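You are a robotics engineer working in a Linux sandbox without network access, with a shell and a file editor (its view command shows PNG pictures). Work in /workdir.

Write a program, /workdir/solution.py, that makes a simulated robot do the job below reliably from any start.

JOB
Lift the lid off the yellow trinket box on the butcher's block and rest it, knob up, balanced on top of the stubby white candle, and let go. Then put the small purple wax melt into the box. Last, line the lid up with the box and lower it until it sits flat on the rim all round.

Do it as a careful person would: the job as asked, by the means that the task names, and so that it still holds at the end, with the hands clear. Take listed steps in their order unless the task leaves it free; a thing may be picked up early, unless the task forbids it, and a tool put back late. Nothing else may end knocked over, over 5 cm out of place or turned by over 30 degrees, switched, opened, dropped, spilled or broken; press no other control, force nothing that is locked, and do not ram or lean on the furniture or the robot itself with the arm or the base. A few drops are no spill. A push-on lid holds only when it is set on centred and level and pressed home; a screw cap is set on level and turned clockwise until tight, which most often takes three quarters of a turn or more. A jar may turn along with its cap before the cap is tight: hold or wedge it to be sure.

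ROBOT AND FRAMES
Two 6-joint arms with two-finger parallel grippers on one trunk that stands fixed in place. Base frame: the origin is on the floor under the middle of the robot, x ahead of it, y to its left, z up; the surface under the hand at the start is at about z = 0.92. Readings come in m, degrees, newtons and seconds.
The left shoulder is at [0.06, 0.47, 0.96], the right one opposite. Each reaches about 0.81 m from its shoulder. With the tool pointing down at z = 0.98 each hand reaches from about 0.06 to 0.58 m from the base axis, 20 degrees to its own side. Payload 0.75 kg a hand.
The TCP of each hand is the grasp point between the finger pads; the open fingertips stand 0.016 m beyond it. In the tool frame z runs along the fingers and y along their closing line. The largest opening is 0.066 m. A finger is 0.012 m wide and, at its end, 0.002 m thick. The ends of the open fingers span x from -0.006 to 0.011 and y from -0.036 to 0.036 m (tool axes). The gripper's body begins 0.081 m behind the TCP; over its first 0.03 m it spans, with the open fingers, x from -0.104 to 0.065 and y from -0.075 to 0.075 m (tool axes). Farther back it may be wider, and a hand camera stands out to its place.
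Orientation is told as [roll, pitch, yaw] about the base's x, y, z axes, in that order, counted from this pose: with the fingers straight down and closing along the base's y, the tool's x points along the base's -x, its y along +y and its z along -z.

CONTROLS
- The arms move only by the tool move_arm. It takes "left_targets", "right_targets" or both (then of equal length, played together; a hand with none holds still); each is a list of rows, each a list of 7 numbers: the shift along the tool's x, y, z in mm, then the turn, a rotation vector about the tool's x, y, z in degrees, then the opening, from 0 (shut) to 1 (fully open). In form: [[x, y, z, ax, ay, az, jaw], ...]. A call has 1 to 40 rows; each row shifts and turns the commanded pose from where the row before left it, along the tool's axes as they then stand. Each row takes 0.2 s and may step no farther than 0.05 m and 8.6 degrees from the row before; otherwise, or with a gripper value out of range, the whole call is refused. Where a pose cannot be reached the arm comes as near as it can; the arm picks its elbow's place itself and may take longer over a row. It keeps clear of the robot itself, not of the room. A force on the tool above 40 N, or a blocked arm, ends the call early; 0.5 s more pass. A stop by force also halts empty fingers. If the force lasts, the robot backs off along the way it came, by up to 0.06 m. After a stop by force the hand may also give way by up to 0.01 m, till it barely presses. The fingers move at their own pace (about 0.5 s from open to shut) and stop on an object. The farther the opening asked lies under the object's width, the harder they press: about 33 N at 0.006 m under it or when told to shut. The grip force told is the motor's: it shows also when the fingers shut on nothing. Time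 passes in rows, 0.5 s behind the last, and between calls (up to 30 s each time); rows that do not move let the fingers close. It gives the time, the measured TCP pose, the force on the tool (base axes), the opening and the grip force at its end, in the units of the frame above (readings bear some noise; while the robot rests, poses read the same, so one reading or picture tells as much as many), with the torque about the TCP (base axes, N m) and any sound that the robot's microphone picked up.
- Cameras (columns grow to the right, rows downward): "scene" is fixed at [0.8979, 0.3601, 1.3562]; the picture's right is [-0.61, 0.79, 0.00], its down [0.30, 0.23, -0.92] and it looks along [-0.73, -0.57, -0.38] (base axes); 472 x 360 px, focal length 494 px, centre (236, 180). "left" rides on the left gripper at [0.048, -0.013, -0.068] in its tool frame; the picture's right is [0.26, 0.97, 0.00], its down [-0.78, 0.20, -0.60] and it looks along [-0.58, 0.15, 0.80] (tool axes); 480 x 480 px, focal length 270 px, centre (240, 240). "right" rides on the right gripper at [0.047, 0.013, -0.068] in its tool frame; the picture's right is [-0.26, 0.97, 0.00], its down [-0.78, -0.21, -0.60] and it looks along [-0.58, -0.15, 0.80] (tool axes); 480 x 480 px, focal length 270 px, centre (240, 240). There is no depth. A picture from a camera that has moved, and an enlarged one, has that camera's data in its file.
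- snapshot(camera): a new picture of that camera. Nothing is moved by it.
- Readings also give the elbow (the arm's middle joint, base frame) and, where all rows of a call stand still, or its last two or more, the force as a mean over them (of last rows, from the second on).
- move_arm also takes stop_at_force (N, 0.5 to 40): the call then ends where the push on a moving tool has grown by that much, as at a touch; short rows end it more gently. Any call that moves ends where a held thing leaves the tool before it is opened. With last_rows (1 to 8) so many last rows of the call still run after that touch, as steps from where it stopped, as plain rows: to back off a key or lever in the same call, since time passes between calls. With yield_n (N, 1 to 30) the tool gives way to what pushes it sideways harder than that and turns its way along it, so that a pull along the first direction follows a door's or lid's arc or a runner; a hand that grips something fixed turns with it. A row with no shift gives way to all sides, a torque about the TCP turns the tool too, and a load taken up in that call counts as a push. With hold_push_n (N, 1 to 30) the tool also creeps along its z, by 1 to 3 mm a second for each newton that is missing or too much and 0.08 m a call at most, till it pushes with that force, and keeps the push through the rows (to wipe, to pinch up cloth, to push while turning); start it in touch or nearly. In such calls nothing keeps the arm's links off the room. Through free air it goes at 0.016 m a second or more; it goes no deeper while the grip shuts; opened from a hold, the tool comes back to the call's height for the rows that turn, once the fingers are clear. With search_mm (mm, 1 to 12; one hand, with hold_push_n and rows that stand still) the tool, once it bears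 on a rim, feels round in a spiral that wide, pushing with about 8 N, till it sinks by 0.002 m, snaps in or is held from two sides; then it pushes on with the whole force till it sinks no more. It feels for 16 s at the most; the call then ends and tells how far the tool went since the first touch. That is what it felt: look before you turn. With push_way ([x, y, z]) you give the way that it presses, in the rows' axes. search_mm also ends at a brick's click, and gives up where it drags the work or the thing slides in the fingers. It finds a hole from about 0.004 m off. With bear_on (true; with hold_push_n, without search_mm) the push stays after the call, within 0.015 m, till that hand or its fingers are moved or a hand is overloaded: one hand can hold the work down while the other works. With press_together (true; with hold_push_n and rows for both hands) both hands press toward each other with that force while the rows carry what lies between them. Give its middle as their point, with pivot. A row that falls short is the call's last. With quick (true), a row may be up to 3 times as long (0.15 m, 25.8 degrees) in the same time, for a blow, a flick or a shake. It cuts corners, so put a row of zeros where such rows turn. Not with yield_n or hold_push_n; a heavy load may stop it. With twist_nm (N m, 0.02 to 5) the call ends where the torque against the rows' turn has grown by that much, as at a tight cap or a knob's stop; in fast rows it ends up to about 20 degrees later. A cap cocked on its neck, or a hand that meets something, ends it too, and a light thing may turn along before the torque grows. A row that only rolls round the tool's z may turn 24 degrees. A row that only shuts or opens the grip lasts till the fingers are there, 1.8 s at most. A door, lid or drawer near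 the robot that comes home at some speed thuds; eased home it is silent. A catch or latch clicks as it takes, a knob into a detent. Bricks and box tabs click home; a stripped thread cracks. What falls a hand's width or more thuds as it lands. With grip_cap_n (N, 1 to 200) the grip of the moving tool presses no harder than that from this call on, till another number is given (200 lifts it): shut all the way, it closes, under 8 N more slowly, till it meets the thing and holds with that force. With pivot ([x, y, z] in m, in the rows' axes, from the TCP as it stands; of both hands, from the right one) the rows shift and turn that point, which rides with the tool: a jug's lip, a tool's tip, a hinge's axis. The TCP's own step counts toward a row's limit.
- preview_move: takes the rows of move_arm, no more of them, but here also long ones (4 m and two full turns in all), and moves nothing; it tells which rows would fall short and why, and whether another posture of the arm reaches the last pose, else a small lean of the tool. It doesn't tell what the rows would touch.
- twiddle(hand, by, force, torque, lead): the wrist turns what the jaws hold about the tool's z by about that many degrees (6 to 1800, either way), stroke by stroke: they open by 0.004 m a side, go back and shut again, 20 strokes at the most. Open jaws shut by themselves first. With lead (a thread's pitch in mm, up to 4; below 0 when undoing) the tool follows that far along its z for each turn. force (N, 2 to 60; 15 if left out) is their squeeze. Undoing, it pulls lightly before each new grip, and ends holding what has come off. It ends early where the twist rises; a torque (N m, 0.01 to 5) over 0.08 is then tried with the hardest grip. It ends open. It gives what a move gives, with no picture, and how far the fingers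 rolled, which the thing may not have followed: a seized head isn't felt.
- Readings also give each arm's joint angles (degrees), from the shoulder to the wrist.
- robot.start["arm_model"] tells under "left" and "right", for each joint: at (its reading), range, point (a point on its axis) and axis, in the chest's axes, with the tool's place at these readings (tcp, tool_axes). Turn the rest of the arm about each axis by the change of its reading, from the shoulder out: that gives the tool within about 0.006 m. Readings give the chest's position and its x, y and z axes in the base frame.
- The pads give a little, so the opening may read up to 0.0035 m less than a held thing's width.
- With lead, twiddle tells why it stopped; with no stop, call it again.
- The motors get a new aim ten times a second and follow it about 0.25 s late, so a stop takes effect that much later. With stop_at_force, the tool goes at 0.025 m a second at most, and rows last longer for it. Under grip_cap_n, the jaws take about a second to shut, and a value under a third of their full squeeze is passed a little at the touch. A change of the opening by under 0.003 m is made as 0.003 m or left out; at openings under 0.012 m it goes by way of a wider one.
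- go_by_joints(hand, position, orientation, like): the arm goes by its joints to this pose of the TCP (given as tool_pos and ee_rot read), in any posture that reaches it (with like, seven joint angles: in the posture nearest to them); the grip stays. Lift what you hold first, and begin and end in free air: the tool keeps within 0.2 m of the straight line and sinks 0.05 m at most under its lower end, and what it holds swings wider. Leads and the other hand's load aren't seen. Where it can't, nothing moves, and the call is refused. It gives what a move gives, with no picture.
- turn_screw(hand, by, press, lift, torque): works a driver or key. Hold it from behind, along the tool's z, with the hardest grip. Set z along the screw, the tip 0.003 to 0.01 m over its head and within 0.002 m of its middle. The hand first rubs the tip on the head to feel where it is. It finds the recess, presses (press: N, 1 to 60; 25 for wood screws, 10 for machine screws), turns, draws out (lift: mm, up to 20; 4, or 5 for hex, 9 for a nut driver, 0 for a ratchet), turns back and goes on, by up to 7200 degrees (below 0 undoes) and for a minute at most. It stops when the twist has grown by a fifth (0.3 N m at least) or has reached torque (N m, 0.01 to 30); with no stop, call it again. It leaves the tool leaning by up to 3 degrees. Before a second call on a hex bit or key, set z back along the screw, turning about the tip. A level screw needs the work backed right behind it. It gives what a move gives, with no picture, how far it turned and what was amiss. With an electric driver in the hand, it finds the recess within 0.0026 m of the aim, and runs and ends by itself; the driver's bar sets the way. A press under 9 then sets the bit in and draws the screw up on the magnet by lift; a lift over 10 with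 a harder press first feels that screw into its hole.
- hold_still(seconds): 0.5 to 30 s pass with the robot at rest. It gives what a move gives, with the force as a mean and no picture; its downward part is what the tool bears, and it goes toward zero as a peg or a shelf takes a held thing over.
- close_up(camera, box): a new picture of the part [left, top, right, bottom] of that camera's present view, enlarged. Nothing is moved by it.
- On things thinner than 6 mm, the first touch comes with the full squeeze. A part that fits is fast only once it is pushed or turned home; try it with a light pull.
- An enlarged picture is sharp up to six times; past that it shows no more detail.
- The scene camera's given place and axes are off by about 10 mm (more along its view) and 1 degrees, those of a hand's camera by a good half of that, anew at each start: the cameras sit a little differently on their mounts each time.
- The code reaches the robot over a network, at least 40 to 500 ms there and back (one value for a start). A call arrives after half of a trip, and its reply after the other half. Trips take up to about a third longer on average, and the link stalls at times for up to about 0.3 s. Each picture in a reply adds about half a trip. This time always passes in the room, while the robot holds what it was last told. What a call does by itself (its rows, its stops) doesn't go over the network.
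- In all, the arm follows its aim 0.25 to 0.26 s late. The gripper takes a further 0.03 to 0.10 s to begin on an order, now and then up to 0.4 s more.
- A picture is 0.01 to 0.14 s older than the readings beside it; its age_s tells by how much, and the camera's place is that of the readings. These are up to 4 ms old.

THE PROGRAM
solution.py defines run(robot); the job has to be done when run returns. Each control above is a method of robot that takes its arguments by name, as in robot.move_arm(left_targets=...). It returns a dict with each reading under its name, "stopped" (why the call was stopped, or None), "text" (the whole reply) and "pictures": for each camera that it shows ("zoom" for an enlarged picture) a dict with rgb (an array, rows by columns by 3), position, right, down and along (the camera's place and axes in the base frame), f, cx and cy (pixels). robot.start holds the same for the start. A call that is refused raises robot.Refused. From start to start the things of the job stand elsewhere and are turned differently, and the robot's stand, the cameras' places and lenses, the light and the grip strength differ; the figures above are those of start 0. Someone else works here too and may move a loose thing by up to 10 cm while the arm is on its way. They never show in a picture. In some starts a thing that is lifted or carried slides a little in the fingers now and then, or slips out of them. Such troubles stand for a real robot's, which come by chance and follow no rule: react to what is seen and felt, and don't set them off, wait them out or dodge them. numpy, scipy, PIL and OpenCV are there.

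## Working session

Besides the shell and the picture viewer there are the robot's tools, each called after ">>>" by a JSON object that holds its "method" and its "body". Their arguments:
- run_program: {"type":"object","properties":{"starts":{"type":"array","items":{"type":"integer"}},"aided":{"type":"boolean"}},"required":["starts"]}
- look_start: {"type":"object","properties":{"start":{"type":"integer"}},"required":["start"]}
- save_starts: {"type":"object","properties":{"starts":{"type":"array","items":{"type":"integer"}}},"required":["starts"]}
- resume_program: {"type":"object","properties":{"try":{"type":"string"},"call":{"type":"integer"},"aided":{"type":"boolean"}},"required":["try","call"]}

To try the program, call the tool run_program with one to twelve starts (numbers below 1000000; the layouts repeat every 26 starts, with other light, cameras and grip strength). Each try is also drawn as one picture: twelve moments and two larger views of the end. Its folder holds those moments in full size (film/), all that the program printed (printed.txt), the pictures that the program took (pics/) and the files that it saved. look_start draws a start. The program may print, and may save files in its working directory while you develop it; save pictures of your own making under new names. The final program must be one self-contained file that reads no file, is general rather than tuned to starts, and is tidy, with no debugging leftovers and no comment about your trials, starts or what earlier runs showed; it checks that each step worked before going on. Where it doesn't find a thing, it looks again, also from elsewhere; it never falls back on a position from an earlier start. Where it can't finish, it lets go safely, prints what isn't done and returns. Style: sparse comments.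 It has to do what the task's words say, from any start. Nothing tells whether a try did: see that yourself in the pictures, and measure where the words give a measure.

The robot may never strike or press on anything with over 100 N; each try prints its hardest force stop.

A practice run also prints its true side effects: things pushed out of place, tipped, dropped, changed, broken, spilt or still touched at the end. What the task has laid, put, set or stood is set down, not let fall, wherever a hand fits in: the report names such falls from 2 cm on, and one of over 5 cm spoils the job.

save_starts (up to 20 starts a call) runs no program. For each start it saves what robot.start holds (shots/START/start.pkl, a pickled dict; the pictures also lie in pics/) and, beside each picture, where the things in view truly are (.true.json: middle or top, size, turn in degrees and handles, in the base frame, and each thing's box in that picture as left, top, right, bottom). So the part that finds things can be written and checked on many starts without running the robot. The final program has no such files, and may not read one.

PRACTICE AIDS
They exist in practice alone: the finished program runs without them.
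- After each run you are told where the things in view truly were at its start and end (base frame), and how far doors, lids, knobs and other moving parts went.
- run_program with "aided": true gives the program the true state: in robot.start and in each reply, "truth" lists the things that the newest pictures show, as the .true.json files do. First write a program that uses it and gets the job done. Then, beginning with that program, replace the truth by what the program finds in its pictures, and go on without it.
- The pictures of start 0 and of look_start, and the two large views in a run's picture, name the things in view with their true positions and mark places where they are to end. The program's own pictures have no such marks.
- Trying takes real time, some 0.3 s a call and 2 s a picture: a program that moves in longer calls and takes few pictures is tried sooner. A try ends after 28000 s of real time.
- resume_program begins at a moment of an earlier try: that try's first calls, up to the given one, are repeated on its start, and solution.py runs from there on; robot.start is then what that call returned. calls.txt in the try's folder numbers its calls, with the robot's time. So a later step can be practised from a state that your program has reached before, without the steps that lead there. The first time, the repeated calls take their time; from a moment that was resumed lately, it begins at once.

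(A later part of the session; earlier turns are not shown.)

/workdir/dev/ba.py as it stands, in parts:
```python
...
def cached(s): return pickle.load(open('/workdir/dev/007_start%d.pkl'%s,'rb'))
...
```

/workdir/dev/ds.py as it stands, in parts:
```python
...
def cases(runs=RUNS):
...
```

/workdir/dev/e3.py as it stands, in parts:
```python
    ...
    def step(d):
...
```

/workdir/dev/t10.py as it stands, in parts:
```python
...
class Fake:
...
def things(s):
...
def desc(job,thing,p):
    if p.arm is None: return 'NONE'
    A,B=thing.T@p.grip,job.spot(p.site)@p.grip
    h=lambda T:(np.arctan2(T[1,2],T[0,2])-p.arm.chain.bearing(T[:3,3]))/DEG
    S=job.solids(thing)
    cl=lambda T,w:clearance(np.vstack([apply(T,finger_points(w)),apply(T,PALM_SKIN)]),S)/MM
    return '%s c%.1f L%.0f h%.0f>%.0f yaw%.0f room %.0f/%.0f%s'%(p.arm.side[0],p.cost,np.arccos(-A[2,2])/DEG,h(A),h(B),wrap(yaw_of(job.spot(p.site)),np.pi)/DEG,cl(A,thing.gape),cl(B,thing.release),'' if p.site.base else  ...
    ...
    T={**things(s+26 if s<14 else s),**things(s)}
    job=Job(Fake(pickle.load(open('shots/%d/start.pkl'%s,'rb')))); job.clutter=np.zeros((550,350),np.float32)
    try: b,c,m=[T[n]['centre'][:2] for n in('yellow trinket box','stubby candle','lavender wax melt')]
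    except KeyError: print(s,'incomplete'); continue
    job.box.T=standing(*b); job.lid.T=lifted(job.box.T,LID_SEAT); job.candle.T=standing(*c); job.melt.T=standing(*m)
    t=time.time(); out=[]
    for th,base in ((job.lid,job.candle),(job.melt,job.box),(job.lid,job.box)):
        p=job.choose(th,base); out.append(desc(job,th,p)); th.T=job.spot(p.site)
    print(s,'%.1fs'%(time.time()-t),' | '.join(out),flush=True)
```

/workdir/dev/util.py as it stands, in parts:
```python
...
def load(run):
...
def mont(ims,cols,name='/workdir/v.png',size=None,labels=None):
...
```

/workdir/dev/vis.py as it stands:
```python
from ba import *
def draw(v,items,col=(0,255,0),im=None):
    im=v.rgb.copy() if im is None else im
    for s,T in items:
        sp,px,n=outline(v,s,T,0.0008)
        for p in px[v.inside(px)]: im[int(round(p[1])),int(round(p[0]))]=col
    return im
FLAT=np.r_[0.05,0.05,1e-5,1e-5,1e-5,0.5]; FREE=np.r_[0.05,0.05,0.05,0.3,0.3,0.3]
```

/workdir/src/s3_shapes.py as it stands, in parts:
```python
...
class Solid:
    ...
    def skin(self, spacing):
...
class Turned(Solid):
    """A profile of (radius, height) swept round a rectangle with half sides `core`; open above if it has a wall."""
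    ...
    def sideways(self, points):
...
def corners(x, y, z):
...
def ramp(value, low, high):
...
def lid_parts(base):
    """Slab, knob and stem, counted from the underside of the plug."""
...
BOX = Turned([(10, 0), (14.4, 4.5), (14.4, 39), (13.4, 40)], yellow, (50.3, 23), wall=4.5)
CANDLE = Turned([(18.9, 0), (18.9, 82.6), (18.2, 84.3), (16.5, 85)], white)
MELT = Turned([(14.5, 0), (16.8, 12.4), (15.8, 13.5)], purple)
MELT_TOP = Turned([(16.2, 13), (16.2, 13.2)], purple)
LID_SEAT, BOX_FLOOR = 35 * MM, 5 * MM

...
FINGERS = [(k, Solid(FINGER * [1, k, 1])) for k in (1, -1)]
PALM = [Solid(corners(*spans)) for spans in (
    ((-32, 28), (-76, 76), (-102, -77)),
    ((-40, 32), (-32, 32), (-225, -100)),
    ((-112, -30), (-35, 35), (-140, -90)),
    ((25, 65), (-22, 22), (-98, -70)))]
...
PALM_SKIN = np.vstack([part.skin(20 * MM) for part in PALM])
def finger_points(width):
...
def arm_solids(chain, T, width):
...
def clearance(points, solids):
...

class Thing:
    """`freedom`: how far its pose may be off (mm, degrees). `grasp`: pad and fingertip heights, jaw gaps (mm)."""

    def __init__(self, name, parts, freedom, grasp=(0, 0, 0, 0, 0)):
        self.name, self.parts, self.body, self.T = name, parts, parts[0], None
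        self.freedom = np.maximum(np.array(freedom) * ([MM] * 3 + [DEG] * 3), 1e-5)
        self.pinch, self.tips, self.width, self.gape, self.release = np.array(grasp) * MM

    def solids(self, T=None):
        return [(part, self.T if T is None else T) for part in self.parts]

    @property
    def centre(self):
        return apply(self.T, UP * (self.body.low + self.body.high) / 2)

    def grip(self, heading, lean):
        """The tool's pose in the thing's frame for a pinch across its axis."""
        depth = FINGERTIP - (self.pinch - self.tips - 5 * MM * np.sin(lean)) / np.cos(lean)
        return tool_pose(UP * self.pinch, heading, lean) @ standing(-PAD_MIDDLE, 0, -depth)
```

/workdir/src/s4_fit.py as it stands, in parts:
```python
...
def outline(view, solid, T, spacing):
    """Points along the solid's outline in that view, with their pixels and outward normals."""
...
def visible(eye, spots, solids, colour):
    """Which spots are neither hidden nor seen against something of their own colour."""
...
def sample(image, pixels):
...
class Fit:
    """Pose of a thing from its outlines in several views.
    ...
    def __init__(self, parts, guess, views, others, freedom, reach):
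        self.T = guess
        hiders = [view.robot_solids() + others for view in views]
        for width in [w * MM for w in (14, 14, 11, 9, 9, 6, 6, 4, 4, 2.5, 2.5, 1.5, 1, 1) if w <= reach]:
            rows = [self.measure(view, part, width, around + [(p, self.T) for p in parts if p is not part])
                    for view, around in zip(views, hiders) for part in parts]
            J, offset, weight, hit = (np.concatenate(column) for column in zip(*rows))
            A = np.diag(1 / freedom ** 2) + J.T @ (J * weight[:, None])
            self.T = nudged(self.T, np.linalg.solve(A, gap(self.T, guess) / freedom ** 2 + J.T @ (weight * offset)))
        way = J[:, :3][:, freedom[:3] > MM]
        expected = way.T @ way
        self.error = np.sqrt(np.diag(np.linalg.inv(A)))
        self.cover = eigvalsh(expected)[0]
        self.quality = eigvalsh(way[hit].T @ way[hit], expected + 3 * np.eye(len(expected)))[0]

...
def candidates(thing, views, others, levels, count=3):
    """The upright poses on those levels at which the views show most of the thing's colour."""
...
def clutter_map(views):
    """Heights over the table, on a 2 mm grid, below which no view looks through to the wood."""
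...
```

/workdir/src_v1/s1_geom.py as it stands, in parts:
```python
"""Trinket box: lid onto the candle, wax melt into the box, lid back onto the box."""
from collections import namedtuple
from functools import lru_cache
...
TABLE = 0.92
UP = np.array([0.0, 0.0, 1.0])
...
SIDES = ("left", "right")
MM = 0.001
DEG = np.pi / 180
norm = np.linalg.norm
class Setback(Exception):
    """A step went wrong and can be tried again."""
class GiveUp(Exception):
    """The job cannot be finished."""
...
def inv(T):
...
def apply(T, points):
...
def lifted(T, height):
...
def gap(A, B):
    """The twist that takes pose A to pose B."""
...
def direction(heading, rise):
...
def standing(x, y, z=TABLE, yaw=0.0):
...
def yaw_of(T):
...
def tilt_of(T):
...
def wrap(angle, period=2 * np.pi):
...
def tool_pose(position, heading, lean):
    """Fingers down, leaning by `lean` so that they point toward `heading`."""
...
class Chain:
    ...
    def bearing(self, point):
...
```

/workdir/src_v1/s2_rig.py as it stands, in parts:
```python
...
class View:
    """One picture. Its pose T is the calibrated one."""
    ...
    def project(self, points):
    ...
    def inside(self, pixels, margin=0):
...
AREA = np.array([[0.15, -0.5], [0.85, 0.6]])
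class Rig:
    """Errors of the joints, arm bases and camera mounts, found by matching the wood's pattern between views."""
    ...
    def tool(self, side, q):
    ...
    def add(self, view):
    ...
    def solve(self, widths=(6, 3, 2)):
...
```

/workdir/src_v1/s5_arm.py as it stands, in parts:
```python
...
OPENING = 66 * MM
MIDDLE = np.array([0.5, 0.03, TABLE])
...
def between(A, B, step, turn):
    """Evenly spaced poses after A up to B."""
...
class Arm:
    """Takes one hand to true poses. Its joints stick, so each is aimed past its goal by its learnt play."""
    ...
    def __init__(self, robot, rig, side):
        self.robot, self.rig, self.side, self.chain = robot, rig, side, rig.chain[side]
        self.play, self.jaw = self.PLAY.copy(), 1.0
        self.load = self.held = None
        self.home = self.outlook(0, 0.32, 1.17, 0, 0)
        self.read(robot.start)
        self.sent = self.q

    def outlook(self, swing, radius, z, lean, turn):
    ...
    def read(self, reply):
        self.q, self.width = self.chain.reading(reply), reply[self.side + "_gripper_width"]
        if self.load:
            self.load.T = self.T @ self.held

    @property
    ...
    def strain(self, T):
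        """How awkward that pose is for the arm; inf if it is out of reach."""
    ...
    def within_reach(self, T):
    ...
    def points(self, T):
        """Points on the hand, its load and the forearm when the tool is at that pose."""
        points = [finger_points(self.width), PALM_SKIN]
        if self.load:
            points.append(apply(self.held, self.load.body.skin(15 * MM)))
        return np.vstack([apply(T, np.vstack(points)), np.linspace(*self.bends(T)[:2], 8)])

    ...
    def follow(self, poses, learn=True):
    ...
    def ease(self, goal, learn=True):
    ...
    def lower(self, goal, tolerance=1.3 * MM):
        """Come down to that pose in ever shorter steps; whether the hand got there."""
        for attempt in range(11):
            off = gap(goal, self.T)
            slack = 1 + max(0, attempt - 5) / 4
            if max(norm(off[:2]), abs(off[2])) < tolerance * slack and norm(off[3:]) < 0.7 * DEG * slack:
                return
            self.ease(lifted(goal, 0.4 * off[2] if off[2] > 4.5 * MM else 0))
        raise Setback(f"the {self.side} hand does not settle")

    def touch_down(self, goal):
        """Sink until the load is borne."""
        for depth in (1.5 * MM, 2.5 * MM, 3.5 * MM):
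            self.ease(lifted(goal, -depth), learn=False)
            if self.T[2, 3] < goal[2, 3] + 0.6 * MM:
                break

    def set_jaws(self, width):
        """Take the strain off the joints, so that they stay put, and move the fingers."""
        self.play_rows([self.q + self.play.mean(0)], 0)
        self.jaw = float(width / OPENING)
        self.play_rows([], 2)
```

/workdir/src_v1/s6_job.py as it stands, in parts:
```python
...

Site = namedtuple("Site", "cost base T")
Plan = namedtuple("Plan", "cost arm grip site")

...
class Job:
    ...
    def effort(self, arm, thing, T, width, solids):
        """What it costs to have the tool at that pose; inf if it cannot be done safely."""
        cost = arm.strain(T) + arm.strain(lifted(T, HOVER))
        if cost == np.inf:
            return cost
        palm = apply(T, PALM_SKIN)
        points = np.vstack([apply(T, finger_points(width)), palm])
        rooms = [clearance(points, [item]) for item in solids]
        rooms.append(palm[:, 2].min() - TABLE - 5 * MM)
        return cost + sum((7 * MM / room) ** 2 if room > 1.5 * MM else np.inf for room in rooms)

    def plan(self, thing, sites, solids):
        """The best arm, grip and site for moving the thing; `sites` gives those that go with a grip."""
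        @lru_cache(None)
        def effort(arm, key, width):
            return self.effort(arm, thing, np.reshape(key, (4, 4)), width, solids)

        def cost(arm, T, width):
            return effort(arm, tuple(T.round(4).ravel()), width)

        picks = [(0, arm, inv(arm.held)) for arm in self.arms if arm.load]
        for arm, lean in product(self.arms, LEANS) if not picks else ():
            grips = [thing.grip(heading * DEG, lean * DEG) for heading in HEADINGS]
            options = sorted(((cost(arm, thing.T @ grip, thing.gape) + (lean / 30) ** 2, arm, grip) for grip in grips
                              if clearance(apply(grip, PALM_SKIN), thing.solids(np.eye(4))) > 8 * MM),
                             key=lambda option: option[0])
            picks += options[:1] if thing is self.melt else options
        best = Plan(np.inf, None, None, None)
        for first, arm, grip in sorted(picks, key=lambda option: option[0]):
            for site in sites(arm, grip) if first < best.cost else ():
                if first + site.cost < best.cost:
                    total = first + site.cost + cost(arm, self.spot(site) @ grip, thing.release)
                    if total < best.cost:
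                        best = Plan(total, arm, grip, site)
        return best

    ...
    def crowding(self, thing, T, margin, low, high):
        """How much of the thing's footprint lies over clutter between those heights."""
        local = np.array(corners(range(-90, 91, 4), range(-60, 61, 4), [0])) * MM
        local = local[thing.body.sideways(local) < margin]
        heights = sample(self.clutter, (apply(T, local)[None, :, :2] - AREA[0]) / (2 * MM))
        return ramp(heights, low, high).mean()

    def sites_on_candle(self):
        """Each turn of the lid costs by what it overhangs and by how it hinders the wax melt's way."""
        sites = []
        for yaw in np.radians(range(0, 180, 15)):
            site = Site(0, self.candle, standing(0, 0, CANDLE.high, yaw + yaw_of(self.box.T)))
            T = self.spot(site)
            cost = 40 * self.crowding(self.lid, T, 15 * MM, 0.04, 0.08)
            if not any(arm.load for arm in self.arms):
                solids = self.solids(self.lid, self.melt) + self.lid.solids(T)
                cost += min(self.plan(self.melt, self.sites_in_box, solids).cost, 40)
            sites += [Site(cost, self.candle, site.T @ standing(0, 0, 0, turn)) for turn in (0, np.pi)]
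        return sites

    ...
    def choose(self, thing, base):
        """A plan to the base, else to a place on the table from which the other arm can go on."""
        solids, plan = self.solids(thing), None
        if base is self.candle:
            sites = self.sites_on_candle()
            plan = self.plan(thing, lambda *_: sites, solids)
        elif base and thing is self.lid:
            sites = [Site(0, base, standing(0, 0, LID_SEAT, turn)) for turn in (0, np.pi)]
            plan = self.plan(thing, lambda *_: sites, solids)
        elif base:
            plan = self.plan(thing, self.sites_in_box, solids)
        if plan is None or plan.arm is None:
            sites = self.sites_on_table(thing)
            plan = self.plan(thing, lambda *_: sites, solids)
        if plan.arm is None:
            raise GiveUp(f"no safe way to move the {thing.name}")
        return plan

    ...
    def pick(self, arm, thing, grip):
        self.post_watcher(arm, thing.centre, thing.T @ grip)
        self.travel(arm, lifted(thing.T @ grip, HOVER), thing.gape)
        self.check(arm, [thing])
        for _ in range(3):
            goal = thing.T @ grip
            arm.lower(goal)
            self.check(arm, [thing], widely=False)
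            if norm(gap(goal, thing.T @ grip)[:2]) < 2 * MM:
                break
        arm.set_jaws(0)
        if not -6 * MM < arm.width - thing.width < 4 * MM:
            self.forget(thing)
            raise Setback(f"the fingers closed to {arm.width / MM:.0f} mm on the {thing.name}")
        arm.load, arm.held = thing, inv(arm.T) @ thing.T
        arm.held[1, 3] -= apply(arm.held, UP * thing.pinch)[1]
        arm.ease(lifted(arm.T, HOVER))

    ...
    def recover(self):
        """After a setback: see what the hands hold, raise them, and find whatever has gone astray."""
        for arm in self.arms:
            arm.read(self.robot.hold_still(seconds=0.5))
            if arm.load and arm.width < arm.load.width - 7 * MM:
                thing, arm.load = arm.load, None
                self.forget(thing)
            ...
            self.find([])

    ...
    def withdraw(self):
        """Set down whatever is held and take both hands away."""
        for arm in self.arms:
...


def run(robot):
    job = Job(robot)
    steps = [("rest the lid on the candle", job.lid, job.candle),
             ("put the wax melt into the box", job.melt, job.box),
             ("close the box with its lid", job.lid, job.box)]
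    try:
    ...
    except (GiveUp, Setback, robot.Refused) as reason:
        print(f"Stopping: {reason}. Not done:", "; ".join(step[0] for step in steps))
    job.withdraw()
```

```bash
cd /workdir && python - <<'EOF'
p='/workdir/src/s3_shapes.py'; s=open(p).read()
s=s.replace("MELT_TOP = Turned([(16.2, 13), (16.2, 13.2)], purple)\n","MELT_UPTURNED = Turned([(15.8, 0), (16.8, 1.1), (14.5, 13.5)], purple)\n")
a=s.index("class Thing:"); b=s.index("    def solids(self, T=None):")
s=s[:a]+'''class Thing:
    """Something on the table, or riding on its carrier: a hand or another thing.

    `freedom`: how far its pose may be off (mm, degrees). `grasp`: pad and fingertip heights, jaw gaps (mm).
    """

    def __init__(self, name, parts, freedom, grasp=(0, 0, 0, 0, 0)):
        self.name, self.parts = name, parts
        self.freedom = np.maximum(np.array(freedom) * ([MM] * 3 + [DEG] * 3), 1e-5)
        self.pinch, self.tips, self.width, self.gape, self.release = np.array(grasp) * MM
        self.carrier = self.local = self.last = None

    @property
    def body(self):
        return self.parts[0]

    @property
    def T(self):
        if self.carrier is None:
            return self.local
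        return None if self.carrier.T is None else self.carrier.T @ self.local

    def put(self, T, carrier=None):
        self.carrier, self.local = carrier, inv(carrier.T) @ T if carrier else T

'''+s[b:]
open(p,'w').write(s)
p='/workdir/src/s5_arm.py'; s=open(p).read()
s=s.replace("self.load = self.held = None","self.load = None")
s=s.replace("""        if self.load:
            self.load.T = self.T @ self.held
""","")
s=s.replace("apply(self.held, self.load.body.skin(15 * MM))","apply(self.load.local, self.load.body.skin(15 * MM))")
a=s.index("    def touch_down"); b=s.index("    def set_jaws")
s=s[:a]+'''    def touch_down(self, goal):
        """Sink the last millimetres, until the load is borne."""
        for depth in (1 * MM, 2 * MM, 3 * MM):
            self.ease(lifted(goal, -depth), learn=False)
            if self.T[2, 3] < goal[2, 3] + 0.8 * MM:
                break

'''+s[b:]
s=s.replace('''"""Come down to that pose in ever shorter steps; whether the hand got there."""''','''"""Come down to that pose in ever shorter steps."""''')
open(p,'w').write(s)
EOF
cat > src/s6_see.py <<'EOF'


# ---------------------------------------------------------------- looking

CRUISE = TABLE + 0.16
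SURE, DOUBTFUL = 0.5, 0.3
SURVEY = [(0, 0.40, 1.17, 0, 0), (14, 0.44, 1.13, 5, -45), (5, 0.52, 1.09, 25, -10),
          (-8, 0.45, 1.13, 5, 45), (0, 0.58, 1.12, 35, 0), (22, 0.47, 1.10, 42, 10)]


class Bench:
    """The robot, the things, and all that keeps track of where they are."""

    def __init__(self, robot):
        self.robot, self.rig = robot, Rig(robot.start)
        self.arms = [Arm(robot, self.rig, side) for side in SIDES]
        self.box = Thing("box", [BOX], (4, 4, 0, 0, 0, 4))
        self.candle = Thing("candle", [CANDLE], (4, 4, 0, 0, 0, 0))
        self.lid = Thing("lid", lid_parts(0), (4, 4, 4, 5, 5, 5), (31.5, 22.8, 17, 36, 36))
        self.melt = Thing("wax melt", [MELT], (4, 4, 2, 0, 0, 0), (12, 3, 33.5, 54, 41))
        self.things = [self.box, self.candle, self.lid, self.melt]
        self.lenses = {name: self.view(name, picture) for name, picture in robot.start["pictures"].items()}
        self.clutter = None

    def other(self, arm):
        return self.arms[arm is self.arms[0]]

    def solids(self, *apart):
        return [s for thing in self.things if thing.T is not None and thing not in apart for s in thing.solids()]

    def missing(self):
        return [thing for thing in self.things if thing.T is None]

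    def rests(self, thing, base):
        T = inv(base.T) @ thing.T
        if base is self.candle:
            return norm(T[:2, 3]) < 8 * MM and abs(T[2, 3] - CANDLE.high) < 3 * MM and tilt_of(T) < 3 * DEG
        if thing is self.melt:
            return BOX.sideways(T[:3, 3]) < -12 * MM and T[2, 3] < BOX_FLOOR + 8 * MM
        return (norm(T[:2, 3]) < 3.5 * MM and abs(T[2, 3] - LID_SEAT) < 2 * MM and tilt_of(T) < 1.3 * DEG
                and abs(wrap(yaw_of(T), np.pi)) < 2.5 * DEG)

    def seen_at(self, thing, T):
        if thing.carrier in self.arms:
            return thing.put(T, thing.carrier)
        thing.put(T)
        for base in {self.lid: (self.box, self.candle), self.melt: (self.box,)}.get(thing, ()):
            if base.T is not None and self.rests(thing, base):
                thing.put(T, base)

    def forget(self, thing):
        for lost in self.things:
            if thing in (lost, lost.carrier):
                lost.last = lost.T
        thing.put(None)

    def travel(self, arm, goal, width=None):
        """Up, across at a height that clears everything, and down to the goal."""
        start, solids, other = arm.T, self.solids(arm.load), self.other(arm)
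        lowest = max(start[2, 3], goal[2, 3]) if arm.load and not self.missing() else CRUISE
        for height in lowest + np.arange(0, 0.26, 0.005):
            A, B = (lifted(T, max(0, height - T[2, 3])) for T in (start, goal))
            across = [arm.within_reach(T) for T in [A] + between(A, B, (16 if arm.load else 28) * MM, 5 * DEG)]
            paths = [arm.points(T) for T in across]
            if all(min(clearance(points, solids), points[:, 2].min() - TABLE) > 20 * MM for points in paths):
                break
        if goal is not arm.home and not other.load:
            if cKDTree(other.points(other.T)).query(np.vstack(paths + [arm.points(goal)]))[0].min() < 0.05:
                self.travel(other, other.home)
        if norm(gap(start, across[0])) > MM:
            arm.follow(between(start, across[0], 12 * MM, 5 * DEG))
        if width is not None:
            arm.jaw = float(width / OPENING)
        down = [across[-1]] + between(across[-1], goal, 10 * MM, 5 * DEG) if norm(gap(across[-1], goal)) > MM else []
        arm.follow(across[1:] + down)

    def view(self, camera, picture):
        return View(self.rig, camera, picture, {arm.side: (arm.q, arm.width) for arm in self.arms})

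    def snapshot(self, camera):
        return self.view(camera, self.robot.snapshot(camera=camera)["pictures"][camera])

    def close_up(self, camera, point, size):
        """An enlarged view of that much room round the point, if the camera has it in sight."""
        lens = self.lenses[camera]
        eye = self.rig.eye(camera, self.arms[SIDES.index(camera)].q) if camera in SIDES else lens.T
        local = apply(inv(eye), point)
        centre = local[:2] / max(local[2], 1e-3) * lens.f + lens.centre
        if not lens.inside(centre, -20):
            return []
        half = np.clip(size / 2 / local[2] * lens.f / lens.size[0], 1 / 12, 0.5) * lens.size
        centre = np.clip(centre, half, lens.size - half)
        box = np.r_[centre - half, centre + half].round().astype(int).tolist()
        return [self.view(camera, self.robot.close_up(camera=camera, box=box)["pictures"]["zoom"])]

    def learn(self, views, widths=(6, 3, 2)):
        """Refine the calibration with these views; return those whose camera is calibrated."""
        for view in views:
            self.rig.add(view)
        self.rig.solve(widths)
        return [view for view in views if self.rig.support[view.camera] > 60]

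    def viewpoint(self, arm, point, slopes, busy):
        """A pose from which this hand's camera sees the point, clear of the other arm at the poses `busy`."""
        other = self.other(arm)
        taken = cKDTree(np.vstack([other.points(T) for T in busy]))
        hiders = arm_solids(other.chain, busy[-1], other.width) + [
            (solid, T) for solid, T in self.solids(other.load) if norm(T[:2, 3] - point[:2]) > 0.05]
        spots = point + np.array(corners((-30, 0, 30), (-30, 0, 30), [5])) * MM
        best = (np.inf, arm.home)
        for distance, slope, swing in product((0.27, 0.33, 0.4, 0.5), slopes, (0, 18, -18, 36, -36)):
            heading = arm.chain.bearing(point) + swing * DEG
            eye = point - distance * direction(heading, -slope * DEG)
            T = tool_pose(eye, heading, (78 - slope) * DEG) @ standing(*-self.rig.mount[arm.side][:3, 3])
            cost = arm.strain(T) + distance / 0.08 + abs(slope - slopes[0]) / 20
            if cost < best[0] and T[2, 3] > CRUISE:
                points = arm.points(T)
                if taken.query(points)[0].min() > 0.07 and clearance(points, self.solids()) > 35 * MM:
                    cost += 5 * (1 - visible(eye, spots, hiders, yellow).mean())
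                    best = min(best, (cost, T), key=lambda item: item[0])
        return best[1]

    def post_watcher(self, arm, point, goal):
        """Bring the other hand to where its camera sees this one work at that point."""
        watcher = self.other(arm)
        busy = [arm.T, lifted(goal, 0.08), goal]
        self.travel(watcher, self.viewpoint(watcher, point, (30, 38, 46), busy), OPENING)

    def look_over(self, spot):
        views = []
        for arm in self.arms:
            if not arm.load:
                self.travel(arm, self.viewpoint(arm, spot, (62, 52, 42), [self.other(arm).T]), OPENING)
            views.append(self.snapshot(arm.side))
        return self.learn(views + self.close_up("scene", spot, 0.4))

    def survey(self):
        views = [self.lenses[side] for side in SIDES]
        for arm in self.arms:
            self.travel(arm, arm.home)
        views += self.close_up("scene", MIDDLE, 0.4)
        for arm, k in zip(self.arms, (1, -1)):
            for swing, radius, z, lean, turn in SURVEY:
                self.travel(arm, arm.outlook(swing * k, radius, z, lean, turn * k))
                views.append(self.snapshot(arm.side))
            views += self.close_up("scene", MIDDLE + [-0.05, -0.12 * k, 0], 0.35)
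            self.travel(arm, arm.home)
        views = self.learn(views, (300, 100, 30, 10, 5, 3, 2, 2, 2))
        if min(self.rig.support[side] for side in SIDES) < 200:
            raise GiveUp("the hand cameras could not be calibrated on the table")
        self.clutter = clutter_map(views)
        self.find(views)

    def search(self, thing, shapes, views, heights):
        """The best sure fit of the thing anywhere on the table, or None."""
        freedom = np.where(thing.freedom > MM, np.r_[[30 * MM] * 3, [25 * DEG] * 3], thing.freedom)
        others, fits = self.solids(thing), []
        guesses = candidates(thing, views, others, TABLE + np.array(heights))
        for guess, parts in product(guesses + [thing.last] * (thing.last is not None), shapes):
            fit = Fit(parts, guess, views, others, freedom, 14)
            if fit.quality > SURE and fit.cover > 20:
                fits.append(fit)
            if fits and fit.quality > 0.8:
                break
        return max(fits, key=lambda fit: fit.quality, default=None)

    def find(self, views):
        """Search for every thing whose place is not known, from ever new viewpoints."""
        lost = [thing.last[:3, 3] for thing in self.missing() if thing.last is not None]
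        around = [(0, 0), (0.02, -0.14), (0.02, 0.14), (-0.13, 0), (0.13, 0)]
        spots = [np.r_[centre[:2] + shift, TABLE] for centre in lost[:1] + [MIDDLE] for shift in around]
        for spot in [None] * bool(views) + spots:
            if spot is not None:
                fresh = self.look_over(spot)
                self.measure(fresh, [])
                views = views[-9:] + fresh
            if self.box.T is None and self.lid.T is None and self.lid.carrier is not self.candle:
                closed = Thing("closed box", [BOX] + lid_parts(LID_SEAT / MM), (4, 4, 0, 0, 0, 4))
                fit = self.search(closed, [closed.parts], views, [0])
                if fit:
                    self.box.put(fit.T)
                    self.lid.put(lifted(fit.T, LID_SEAT), self.box)
            for thing, heights in ((self.box, [0]), (self.candle, [0]), (self.melt, [0, BOX_FLOOR]),
                                   (self.lid, [0, 20 * MM, BOX.high, CANDLE.high])):
                shapes = [[MELT], [MELT_UPTURNED]] if thing is self.melt else [thing.parts]
                fit = self.search(thing, shapes, views, heights) if thing.local is None else None
                if fit:
                    thing.parts = fit.parts
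                    self.seen_at(thing, fit.T)
            if not self.missing():
                return
        raise GiveUp("cannot find the " + " or the ".join(thing.name for thing in self.missing()))

    def track(self, thing, views, freedom):
        """The fit at the expected pose, unless one farther off is clearly better."""
        others = self.solids(thing)
        near = Fit(thing.parts, thing.T, views, others, freedom, 2.5)
        if near.quality > 0.7 or near.cover < 3:
            return near
        far = Fit(thing.parts, thing.T, views, others, freedom, 14)
        return far if far.quality > max(near.quality + 0.1, SURE) else near

    def measure(self, views, needed):
        """Measure the needed things afresh; forget those, and any others in plain sight, that are gone."""
        for thing in self.things:
            if thing.T is None or (thing.carrier in self.arms and thing not in needed):
                continue
            fit = self.track(thing, views, thing.freedom)
            if fit.quality > SURE:
                if thing in needed or (fit.cover > 25 and norm(gap(fit.T, thing.T)[:3]) > 4 * MM):
                    self.seen_at(thing, fit.T)
            elif thing.carrier in self.arms:
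                if thing is self.lid:
                    raise Setback("the lid in the hand cannot be made out")
            elif thing in needed or (fit.quality < DOUBTFUL and fit.cover > 25):
                self.forget(thing)

    def check(self, arm, needed):
        point = np.mean([thing.centre for thing in needed], axis=0)
        views = self.close_up(self.other(arm).side, point, 0.22) + self.close_up("scene", point, 0.26)
        self.measure([self.snapshot(arm.side)] + self.learn(views), needed)
        if self.missing():
            raise Setback("not where it was expected: " + ", ".join(thing.name for thing in self.missing()))

    def glance(self, arm, thing):
        """Measure a thing between the open fingers with that hand's own camera."""
        fit = self.track(thing, [self.snapshot(arm.side)], thing.freedom * [1, 1, 0.1, 0.1, 0.1, 0.1])
        if fit.quality > SURE:
            self.seen_at(thing, fit.T)
        elif fit.quality < DOUBTFUL:
            self.check(arm, [thing])
EOF
rm src/s6_job.py; cat > src/s7_job.py <<'EOF'


# ---------------------------------------------------------------- the job

Site = namedtuple("Site", "cost base T")
Plan = namedtuple("Plan", "cost arm grip site")

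HEADINGS = range(-180, 180, 15)
LEANS = range(10, 56, 5)
HOVER, LIFT = 45 * MM, 25 * MM


@lru_cache(None)
def nests(melt, heading, lean):
    """Spots along the box's floor, each where the melt and the fingers have most room across the box."""
    points = np.vstack([apply(melt.grip(heading * DEG, lean * DEG), finger_points(melt.release)), MELT.points])
    points = points[points[:, 2] < BOX.high + 10 * MM]
    spots = []
    for x in (0, -16, 16):
        rooms = [(min(BOX.distance(points + [x * MM, y * MM, BOX_FLOOR]).min(), 9 * MM) - 0.02 * MM * abs(y), y)
                 for y in range(-12, 13)]
        spots += [(x * MM, max(rooms)[1] * MM, BOX_FLOOR)] * bool(max(rooms)[0] > MM)
    return spots


def spot_of(site):
    return site.base.T @ site.T if site.base else site.T


class Job(Bench):
    def effort(self, arm, T, width, solids):
        """What it costs to have the tool at that pose; inf if it cannot be done safely."""
        cost = arm.strain(T) + arm.strain(lifted(T, HOVER))
        if cost == np.inf:
            return cost
        palm = apply(T, PALM_SKIN)
        points = np.vstack([apply(T, finger_points(width)), palm])
        rooms = [clearance(points, [item]) - (0 if item[0] is BOX else 3 * MM) for item in solids]
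        rooms.append(palm[:, 2].min() - TABLE - 5 * MM)
        return cost + sum((6 * MM / room) ** 2 if room > MM else np.inf for room in rooms)

    def plan(self, thing, start, sites, solids):
        """The best arm, grip and site for moving the thing; `sites` gives those that go with a grip."""
        known = {}

        def effort(arm, T, width):
            key = arm, (T.round(4) + 0.0).tobytes(), width
            if key not in known:
                known[key] = self.effort(arm, T, width, solids)
            return known[key]

        picks = [(0, arm, inv(thing.local)) for arm in self.arms if arm.load is thing and start is None]
        for arm, lean in product(self.arms, LEANS) if start is not None else ():
            grips = [thing.grip(heading * DEG, lean * DEG) for heading in HEADINGS]
            options = sorted(((effort(arm, start @ grip, thing.gape) + (lean / 30) ** 2, arm, grip) for grip in grips
                              if clearance(apply(grip, PALM_SKIN), thing.solids(np.eye(4))) > 8 * MM),
                             key=lambda option: option[0])
            picks += options[:1] if thing is self.melt else options
        best = Plan(np.inf, None, None, None)
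        for first, arm, grip in sorted(picks, key=lambda option: option[0]):
            for site in sites(arm, grip) if first < best.cost else ():
                if first + site.cost < best.cost:
                    total = first + site.cost + effort(arm, spot_of(site) @ grip, thing.release)
                    if total < best.cost:
                        best = Plan(total, arm, grip, site)
        return best

    def sites_in_box(self, arm, grip):
        facing = np.arctan2(grip[1, 2], grip[0, 2])
        lean = round(np.arccos(-grip[2, 2]) / DEG)
        toward = (arm.chain.bearing(self.box.centre) - yaw_of(self.box.T)) / DEG
        return [Site(norm(spot[:2]) / 0.05, self.box, standing(*spot, heading * DEG - facing))
                for heading in range(-180, 180, 10) if abs(wrap(heading - toward, 360)) < 70
                for spot in nests(self.melt, heading, lean)]

    def crowding(self, thing, T, margin, low, high):
        """How much of the thing's footprint lies over clutter between those heights."""
        local = np.array(corners(range(-90, 91, 4), range(-60, 61, 4), [0])) * MM
        local = local[thing.body.sideways(local) < margin]
        heights = sample(self.clutter, (apply(T, local)[None, :, :2] - AREA[0]) / (2 * MM))
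        return ramp(heights, low, high).mean()

    def sites_on_candle(self):
        """Each turn of the lid costs by what it overhangs and by how it hinders the wax melt's way."""
        sites = []
        for yaw in np.radians(range(0, 180, 15)):
            site = Site(0, self.candle, standing(0, 0, CANDLE.high, yaw + yaw_of(self.box.T)))
            solids = self.solids(self.lid, self.melt) + self.lid.solids(spot_of(site))
            cost = min(self.plan(self.melt, self.melt.T, self.sites_in_box, solids).cost, 60)
            cost += 40 * self.crowding(self.lid, spot_of(site), 15 * MM, 0.04, 0.08)
            sites += [Site(cost, self.candle, site.T @ standing(0, 0, 0, turn)) for turn in (0, np.pi)]
        return sites

    def sites_on_table(self, thing, onward):
        """Free places; with `onward`, only those from which one of these sites can be reached."""
        free, solids = [], self.solids(thing)
        for x, y, yaw in product(np.arange(0.32, 0.6, 0.04), np.arange(-0.16, 0.25, 0.04), (0, np.pi / 2)):
            T = standing(x, y, TABLE, yaw)
            if (yaw == 0 or thing is self.lid) and self.crowding(thing, T, 10 * MM, 0.01, 0.03) < 0.05:
                if clearance(apply(T, thing.body.skin(15 * MM)), solids) > 25 * MM:
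                    free.append((max(norm(T[:3, 3] - arm.chain.shoulder) for arm in self.arms), T))
        sites = []
        for distance, T in sorted(free, key=lambda item: item[0])[:16]:
            cost = distance / 0.1 + (self.plan(thing, T, onward, solids).cost if onward else 0)
            turns = np.radians(HEADINGS if thing is self.melt else (0, 180))
            sites += [Site(cost, None, T @ standing(0, 0, 0, turn)) for turn in turns]
        return sites

    def choose(self, thing, base):
        """A plan to the base, else to a place on the table where the thing can be gripped anew."""
        def fixed(sites):
            return lambda arm, grip: sites

        start, solids = None if thing.carrier in self.arms else thing.T, self.solids(thing)
        if base is None:
            sites = None
        elif base is self.candle:
            sites = fixed(self.sites_on_candle())
        elif thing is self.lid:
            sites = fixed([Site(0, base, standing(0, 0, LID_SEAT, turn)) for turn in (0, np.pi)])
        else:
            sites = self.sites_in_box
        plan = self.plan(thing, start, sites or fixed([]), solids)
        if plan.arm is None:
            plan = self.plan(thing, start, fixed(self.sites_on_table(thing, sites)), solids)
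        if plan.arm is None:
            raise GiveUp(f"no safe way to move the {thing.name}")
        return plan

    def pick(self, arm, thing, grip):
        self.post_watcher(arm, thing.centre, thing.T @ grip)
        self.travel(arm, lifted(thing.T @ grip, HOVER), thing.gape)
        self.check(arm, [thing])
        for _ in range(3):
            goal = thing.T @ grip
            arm.lower(goal)
            self.glance(arm, thing)
            if norm(gap(goal, thing.T @ grip)[:2]) < 2 * MM:
                break
        arm.set_jaws(0)
        if not -6 * MM < arm.width - thing.width < 4 * MM:
            self.forget(thing)
            raise Setback(f"the fingers closed to {arm.width / MM:.0f} mm on the {thing.name}")
        arm.load = thing
        thing.put(thing.T, arm)
        thing.local[1, 3] -= apply(thing.local, UP * thing.pinch)[1]
        arm.ease(lifted(arm.T, LIFT))

    def place(self, arm, site):
        thing = arm.load
        needed = [thing, site.base] if site.base else [thing]

        def goal(height):
            return lifted(spot_of(site), height) @ inv(thing.local)

        hover = HOVER if thing is self.melt and site.base else LIFT
        self.post_watcher(arm, spot_of(site)[:3, 3] + UP * hover / 2, goal(0))
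        self.travel(arm, goal(hover))
        self.check(arm, needed)
        arm.lower(goal(8 * MM))
        self.check(arm, needed)
        arm.lower(goal(6 * MM), 1.5 * MM)
        arm.touch_down(goal(0))
        self.let_go(arm)
        self.check(arm, needed)

    def let_go(self, arm):
        thing, arm.load = arm.load, None
        thing.put(thing.T)
        arm.set_jaws(thing.release)
        arm.ease(arm.within_reach(lifted(arm.T, HOVER)))

    def recover(self):
        """After a setback: see what the hands hold, raise them, and find whatever has gone astray."""
        for arm in self.arms:
            arm.read(self.robot.hold_still(seconds=0.5))
            if arm.load and arm.width < arm.load.width - 7 * MM:
                self.forget(arm.load)
                arm.load = None
            if not arm.load and arm.jaw == 0:
                arm.set_jaws(max(arm.width + 8 * MM, self.lid.release))
            if arm.T[2, 3] < CRUISE - 0.01:
                arm.ease(arm.within_reach(lifted(arm.T, min(LIFT, CRUISE - arm.T[2, 3]))))
        if self.missing():
            self.find([])

    def steps_left(self):
        steps = [(self.lid, self.candle, "rest the lid on the candle"),
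                 (self.melt, self.box, "put the wax melt into the box"),
                 (self.lid, self.box, "close the box with its lid")]
        if self.melt.carrier is self.box:
            return steps[3 if self.lid.carrier is self.box else 2:]
        return steps[self.lid.carrier is self.candle or self.melt.carrier in self.arms:]

    def work(self):
        upset = False
        for _ in range(16):
            try:
                if upset:
                    self.recover()
                    upset = False
                if not self.steps_left():
                    return
                thing, base, _ = self.steps_left()[0]
                plan = self.choose(thing, base)
                if not plan.arm.load:
                    self.pick(plan.arm, thing, plan.grip)
                self.place(plan.arm, plan.site)
            except Setback as setback:
                print(f"Setback: {setback}.")
                upset = True

    def withdraw(self):
        """Set down whatever is held and take both hands away."""
        for arm in self.arms:
            for _ in range(3):
                with suppress(Setback, GiveUp, self.robot.Refused):
                    if arm.load:
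                        self.place(arm, self.choose(arm.load, None).site)
        for arm in self.arms:
            with suppress(Setback, self.robot.Refused):
                self.travel(arm, arm.home, None if arm.load else OPENING)


def run(robot):
    job = Job(robot)
    try:
        job.survey()
        job.work()
    except (GiveUp, Setback, robot.Refused) as reason:
        print(f"Stopping: {reason}.")
    job.withdraw()
    steps = job.steps_left()
    print("Not done: " + "; ".join(step[2] for step in steps) if steps else "Done.")
EOF
sed -i 's/^from collections import namedtuple/from collections import namedtuple\nfrom contextlib import suppress/' src/s1_geom.py
python - <<'EOF'
p='/workdir/src/s4_fit.py'; s=open(p).read()
s=s.replace("        self.T = guess\n","        self.parts, self.T = parts, guess\n")
open(p,'w').write(s)
p='/workdir/dev/t10.py'; s=open(p).read()
s=s.replace("job.spot(","spot_of(").replace("job.box.T=standing(*b); job.lid.T=lifted(job.box.T,LID_SEAT); job.candle.T=standing(*c); job.melt.T=standing(*m)","d=np.array([float(a) for a in sys.argv[1:3]] or [0,0])*MM; job.box.put(standing(*(b+d))); job.lid.put(lifted(job.box.T,LID_SEAT)); job.candle.put(standing(*(c+d))); job.melt.put(standing(*(m+d)))").replace("th.T=spot_of(p.site)","th.put(spot_of(p.site))")
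s=s.replace("    for th,base in ((job.lid,job.candle),(job.melt,job.box),(job.lid,job.box)):\n        p=job.choose(th,base);","    for th,base in ((job.lid,job.candle),(job.melt,job.box),(job.lid,job.box)):\n        try: p=job.choose(th,base)\n        except GiveUp: out.append('GIVEUP'); break\n       ")
open(p,'w').write(s)
EOF
time python dev/t10.py 2>&1 | cut -c1-170
```

```text
0 3.5s r c3.8 L25 h9>4 yaw15 room 25/23 | r c2.6 L20 h8>43 yaw20 room 20/9 | r c1.2 L25 h4>9 yaw0 room 23/25
1 3.4s l c5.2 L45 h7>1 yaw15 room 25/23 | r c1.7 L20 h1>37 yaw35 room 110/9 | l c3.5 L45 h1>7 yaw0 room 23/25
2 4.0s l c6.7 L35 h16>-13 yaw-15 room 24/23 | l c4.3 L25 h-4>-43 yaw-30 room 19/5 | l c2.4 L35 h-13>16 yaw0 room 23/24
3 3.7s r c4.0 L30 h-6>-6 yaw15 room 23/23 | r c2.4 L20 h5>43 yaw20 room 35/9 | r c1.6 L30 h-6>-6 yaw0 room 23/23
4 3.8s l c5.5 L30 h-6>2 yaw30 room 25/23 | l c4.1 L25 h-1>-30 yaw-10 room 92/4 | l c1.3 L30 h2>-6 yaw0 room 23/25
5 7.7s l c61.1 L25 h5>-5 yaw0 room 23/23 | GIVEUP
6 3.2s l c5.8 L30 h-6>-8 yaw15 room 25/23 | l c4.3 L25 h5>-30 yaw-25 room 22/4 | l c1.6 L30 h-8>-6 yaw0 room 23/25
7 3.3s l c7.0 L30 h1>-0 yaw15 room 25/23 | l c5.8 L35 h4>-44 yaw-30 room 60/4 | l c1.3 L30 h-0>1 yaw0 room 23/25
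8 6.6s l c61.2 L30 h1>-3 yaw15 room 25/23 | r c8.6 L10 h8>-1 yaw15 room 95/66 TABLE | l c1.2 L30 h-3>1 yaw0 room 23/25
9 3.3s l c5.5 L30 h-6>5 yaw30 room 25/23 | l c4.2 L25 h0>-30 yaw-10 room 91/4 | l c1.4 L30 h5>-6 yaw0 room 23/25
10 3.2s l c5.2 L45 h7>-1 yaw15 room 25/23 | r c1.6 L20 h2>37 yaw35 room 118/9 | l c3.6 L45 h-1>7 yaw0 room 23/25
11 6.6s l c61.2 L30 h1>-5 yaw15 room 25/23 | r c8.7 L15 h4>-1 yaw15 room 48/69 TABLE | l c1.2 L30 h-5>1 yaw0 room 23/25
12 3.8s l c1.8 L25 h-7>5 yaw30 room 25/23 | l c0.6 L10 h7>-52 yaw-30 room 135/13 | l c1.2 L25 h5>-7 yaw0 room 23/25
13 3.3s l c6.7 L35 h16>0 yaw0 room 24/23 | l c4.7 L30 h-3>-44 yaw-30 room 12/7 | l c2.0 L35 h0>16 yaw0 room 23/24
14 4.0s l c2.9 L25 h5>0 yaw15 room 23/23 | l c2.0 L20 h-0>-44 yaw-20 room 108/9 | l c0.9 L25 h0>5 yaw0 room 23/23
15 6.9s l c61.2 L30 h1>-4 yaw15 room 25/23 | r c8.7 L15 h2>-1 yaw15 room 36/69 TABLE | l c1.2 L30 h-4>1 yaw0 room 23/25
16 3.9s l c2.7 L20 h-3>26 yaw30 room 25/23 | l c1.7 L15 h-2>-37 yaw-20 room 32/9 | l c1.0 L20 h26>-3 yaw0 room 23/25
17 7.0s l c62.4 L40 h1>4 yaw15 room 25/23 | GIVEUP
18 8.0s l c60.8 L20 h-3>2 yaw15 room 25/23 | GIVEUP
19 3.6s l c2.6 L25 h-3>-5 yaw15 room 25/23 | l c1.6 L20 h-6>-37 yaw-20 room 79/9 | l c1.0 L25 h-5>-3 yaw0 room 23/25
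20 3.2s l c8.0 L30 h-6>20 yaw30 room 25/23 | l c6.4 L35 h-2>-50 yaw-30 room 67/4 | l c1.6 L30 h20>-6 yaw0 room 23/25
21 2.9s l c1.9 L15 h8>3 yaw15 room 23/23 | l c1.4 L15 h5>-52 yaw-45 room 26/10 | l c0.5 L15 h3>8 yaw0 room 23/23
22 3.6s l c5.3 L45 h7>0 yaw0 room 25/23 | r c1.7 L20 h6>37 yaw20 room 42/9 | l c3.6 L45 h0>7 yaw0 room 23/25
23 2.9s l c5.8 L45 h7>5 yaw15 room 25/23 | r c1.9 L20 h25>37 yaw20 room 15/9 | l c3.8 L45 h5>7 yaw0 room 23/25
24 3.5s r c6.5 L45 h-6>-7 yaw15 room 23/23 | r c2.4 L20 h-6>43 yaw35 room 86/9 | r c4.1 L45 h-7>-6 yaw0 room 23/23
25 7.5s l c61.4 L30 h-6>-4 yaw0 room 25/23 | GIVEUP
real	1m56.945s
user	1m57.024s
sys	0m0.044s
```

```bash
cd /workdir && cat > dev/t14.py <<'EOF'
from t10 import *
for s in (5,8,11,15,17,18,25):
    T={**things(s+26 if s<14 else s),**things(s)}
    job=Job(Fake(pickle.load(open('shots/%d/start.pkl'%s,'rb')))); job.clutter=np.zeros((550,350),np.float32)
    b,c,m=[np.array(T[n]['centre'][:2]) for n in('yellow trinket box','stubby candle','lavender wax melt')]
    job.box.put(standing(*b)); job.candle.put(standing(*c)); job.melt.put(standing(*m))
    print(s,'box',b,'candle',c,'melt',m)
    for arm in job.arms:
        out=[]
        for lean in LEANS:
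            g=job.melt.grip(0,lean*DEG)
            pk=min(job.effort(arm,job.melt.T@job.melt.grip(h*DEG,lean*DEG),job.melt.gape,job.solids(job.melt)) for h in HEADINGS)
            S=job.sites_in_box(arm,g)
            st=min([arm.strain(spot_of(x)@g)+arm.strain(lifted(spot_of(x)@g,HOVER)) for x in S]+[np.inf])
            e=min([job.effort(arm,spot_of(x)@g,job.melt.release,job.solids(job.melt)) for x in S]+[np.inf])
            el=min([job.effort(arm,spot_of(x)@g,job.melt.release,job.solids(job.melt)+job.lid.solids(standing(*c,TABLE+0.085,y*DEG))) for x in S for y in (0,30,60,150)]+[np.inf])
            out.append('%d:%.0f/%.0f/%.0f/%.0f'%(lean,pk,st,e,el))
        print('  ',arm.side[0],' '.join(out).replace('inf','-'))
EOF
python dev/t14.py
```

```text
5 box [0.54 0.13] candle [0.58 0.22] melt [ 0.35 -0.05]
   l 10:-/1/3/- 15:0/0/2/- 20:0/0/2/- 25:0/0/2/- 30:0/1/3/- 35:0/1/13/- 40:1/-/-/- 45:2/-/-/- 50:4/-/-/- 55:-/-/-/-
   r 10:0/-/-/- 15:0/-/-/- 20:0/-/-/- 25:0/-/-/- 30:0/-/-/- 35:1/-/-/- 40:2/-/-/- 45:2/-/-/- 50:3/-/-/- 55:-/-/-/-
8 box [0.49 0.03] candle [0.5  0.24] melt [ 0.48 -0.15]
   l 10:-/-/-/- 15:-/-/-/- 20:-/1/5/5 25:-/0/2/2 30:-/1/2/2 35:-/1/3/3 40:-/-/-/- 45:-/-/-/- 50:-/-/-/- 55:-/-/-/-
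   r 10:0/-/-/- 15:0/-/-/- 20:0/-/-/- 25:0/-/-/- 30:0/-/-/- 35:1/-/-/- 40:2/-/-/- 45:3/-/-/- 50:3/-/-/- 55:-/-/-/-
11 box [0.49 0.03] candle [0.46 0.28] melt [ 0.5  -0.09]
   l 10:-/-/-/- 15:-/-/-/- 20:-/1/5/5 25:-/0/2/2 30:-/1/2/2 35:-/1/3/3 40:-/-/-/- 45:-/-/-/- 50:7/-/-/- 55:-/-/-/-
   r 10:1/-/-/- 15:0/-/-/- 20:0/-/-/- 25:0/-/-/- 30:0/-/-/- 35:0/-/-/- 40:1/-/-/- 45:3/-/-/- 50:4/-/-/- 55:-/-/-/-
15 box [0.49 0.03] candle [0.48 0.26] melt [ 0.48 -0.08]
   l 10:-/-/-/- 15:-/-/-/- 20:-/1/5/5 25:-/0/2/2 30:-/1/2/2 35:-/1/3/3 40:8/-/-/- 45:-/-/-/- 50:5/-/-/- 55:-/-/-/-
   r 10:0/-/-/- 15:0/-/-/- 20:0/-/-/- 25:0/-/-/- 30:0/-/-/- 35:0/-/-/- 40:1/-/-/- 45:3/-/-/- 50:4/-/-/- 55:-/-/-/-
17 box [0.49 0.03] candle [0.59 0.11] melt [ 0.35 -0.13]
   l 10:-/-/-/- 15:-/-/-/- 20:-/1/5/- 25:-/0/2/- 30:-/1/3/- 35:0/1/4/- 40:0/-/-/- 45:1/-/-/- 50:2/-/-/- 55:-/-/-/-
   r 10:0/-/-/- 15:0/-/-/- 20:0/-/-/- 25:0/-/-/- 30:0/-/-/- 35:1/-/-/- 40:1/-/-/- 45:2/-/-/- 50:2/-/-/- 55:-/-/-/-
18 box [0.49 0.08] candle [0.49 0.2 ] melt [0.32 0.02]
   l 10:0/0/2/- 15:0/0/1/- 20:0/0/1/- 25:0/0/3/- 30:0/1/36/- 35:1/1/-/- 40:2/-/-/- 45:2/-/-/- 50:3/-/-/- 55:-/-/-/-
   r 10:0/-/-/- 15:0/-/-/- 20:0/-/-/- 25:0/-/-/- 30:0/-/-/- 35:0/-/-/- 40:1/-/-/- 45:3/-/-/- 50:4/-/-/- 55:-/-/-/-
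25 box [0.54 0.08] candle [0.43 0.15] melt [0.37 0.02]
   l 10:0/-/-/- 15:0/-/-/- 20:0/-/-/- 25:0/1/3/- 30:0/1/3/- 35:1/1/4/- 40:2/-/-/- 45:3/-/-/- 50:4/-/-/- 55:-/-/-/-
   r 10:1/-/-/- 15:0/-/-/- 20:0/-/-/- 25:0/-/-/- 30:0/-/-/- 35:0/-/-/- 40:1/-/-/- 45:3/-/-/- 50:4/-/-/- 55:-/-/-/-
```

```bash
cd /workdir && cat > dev/t15.py <<'EOF'
from ds import *
L=[]
def add(v,side,T):
    e=apply(inv(T),v.T[:3,3])-[0.045,0,-0.08]; d=norm(e); px=v.project(apply(T,[[0.045,0,-0.08]]))[0]
    if v.inside(px,30)[0]: L.append((abs(e[1])/d,v.f/d,v,side,T,px[0],e/d))
for run,c,TH in cases():
    for v in c['views']:
        for side in SIDES:
            if v.camera!=side: add(v,side,c['rig'].tool(side,c['hands'][side][0]))
for s in STARTS:
    rig,V,tr=cached(s)
    for v in V:
        for side in SIDES:
            if v.camera!=side: add(v,side,rig.tool(side,v.hands[side][0]))
L.sort(key=lambda a:-(a[0]+0.15*np.log(a[1])+0.3*a[6][0])); ims=[]; lab=[]; used=[]
for a,sc,v,side,T,px,e in L:
    if any(norm(e-u)<0.1 for u in used): continue
    used.append(e); k=2200/sc; M=np.array([[k,0,200-k*px[0]],[0,k,200-k*px[1]]])
    im=cv2.warpAffine(((v.rgb/255.)**0.55*255).astype(np.uint8),M,(400,400))
    for solid,TT in [(p,T) for p in PALM]+[(f,T@standing(0,kk*v.hands[side][1]/2,0)) for kk,f in FINGERS]:
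        p=outline(v,solid,TT,0.002)[1]@M[:,:2].T+M[:,2]
        for x in p: cv2.circle(im,tuple(int(u) for u in x),0,(255,0,0))
    ims.append(im); lab.append(str(e))
    if len(ims)==8: break
mont(ims,4,labels=lab)
EOF
python dev/t15.py
```

```text
Traceback (most recent call last):
  File "/workdir/dev/t15.py", line 6, in <module>
    for run,c,TH in cases():
                    ~~~~~^^
  File "/workdir/dev/ds.py", line 14, in cases
    for n,t in TH.items(): t.T=c['before'][n]
                           ^^^
AttributeError: property 'T' of 'Thing' object has no setter
```

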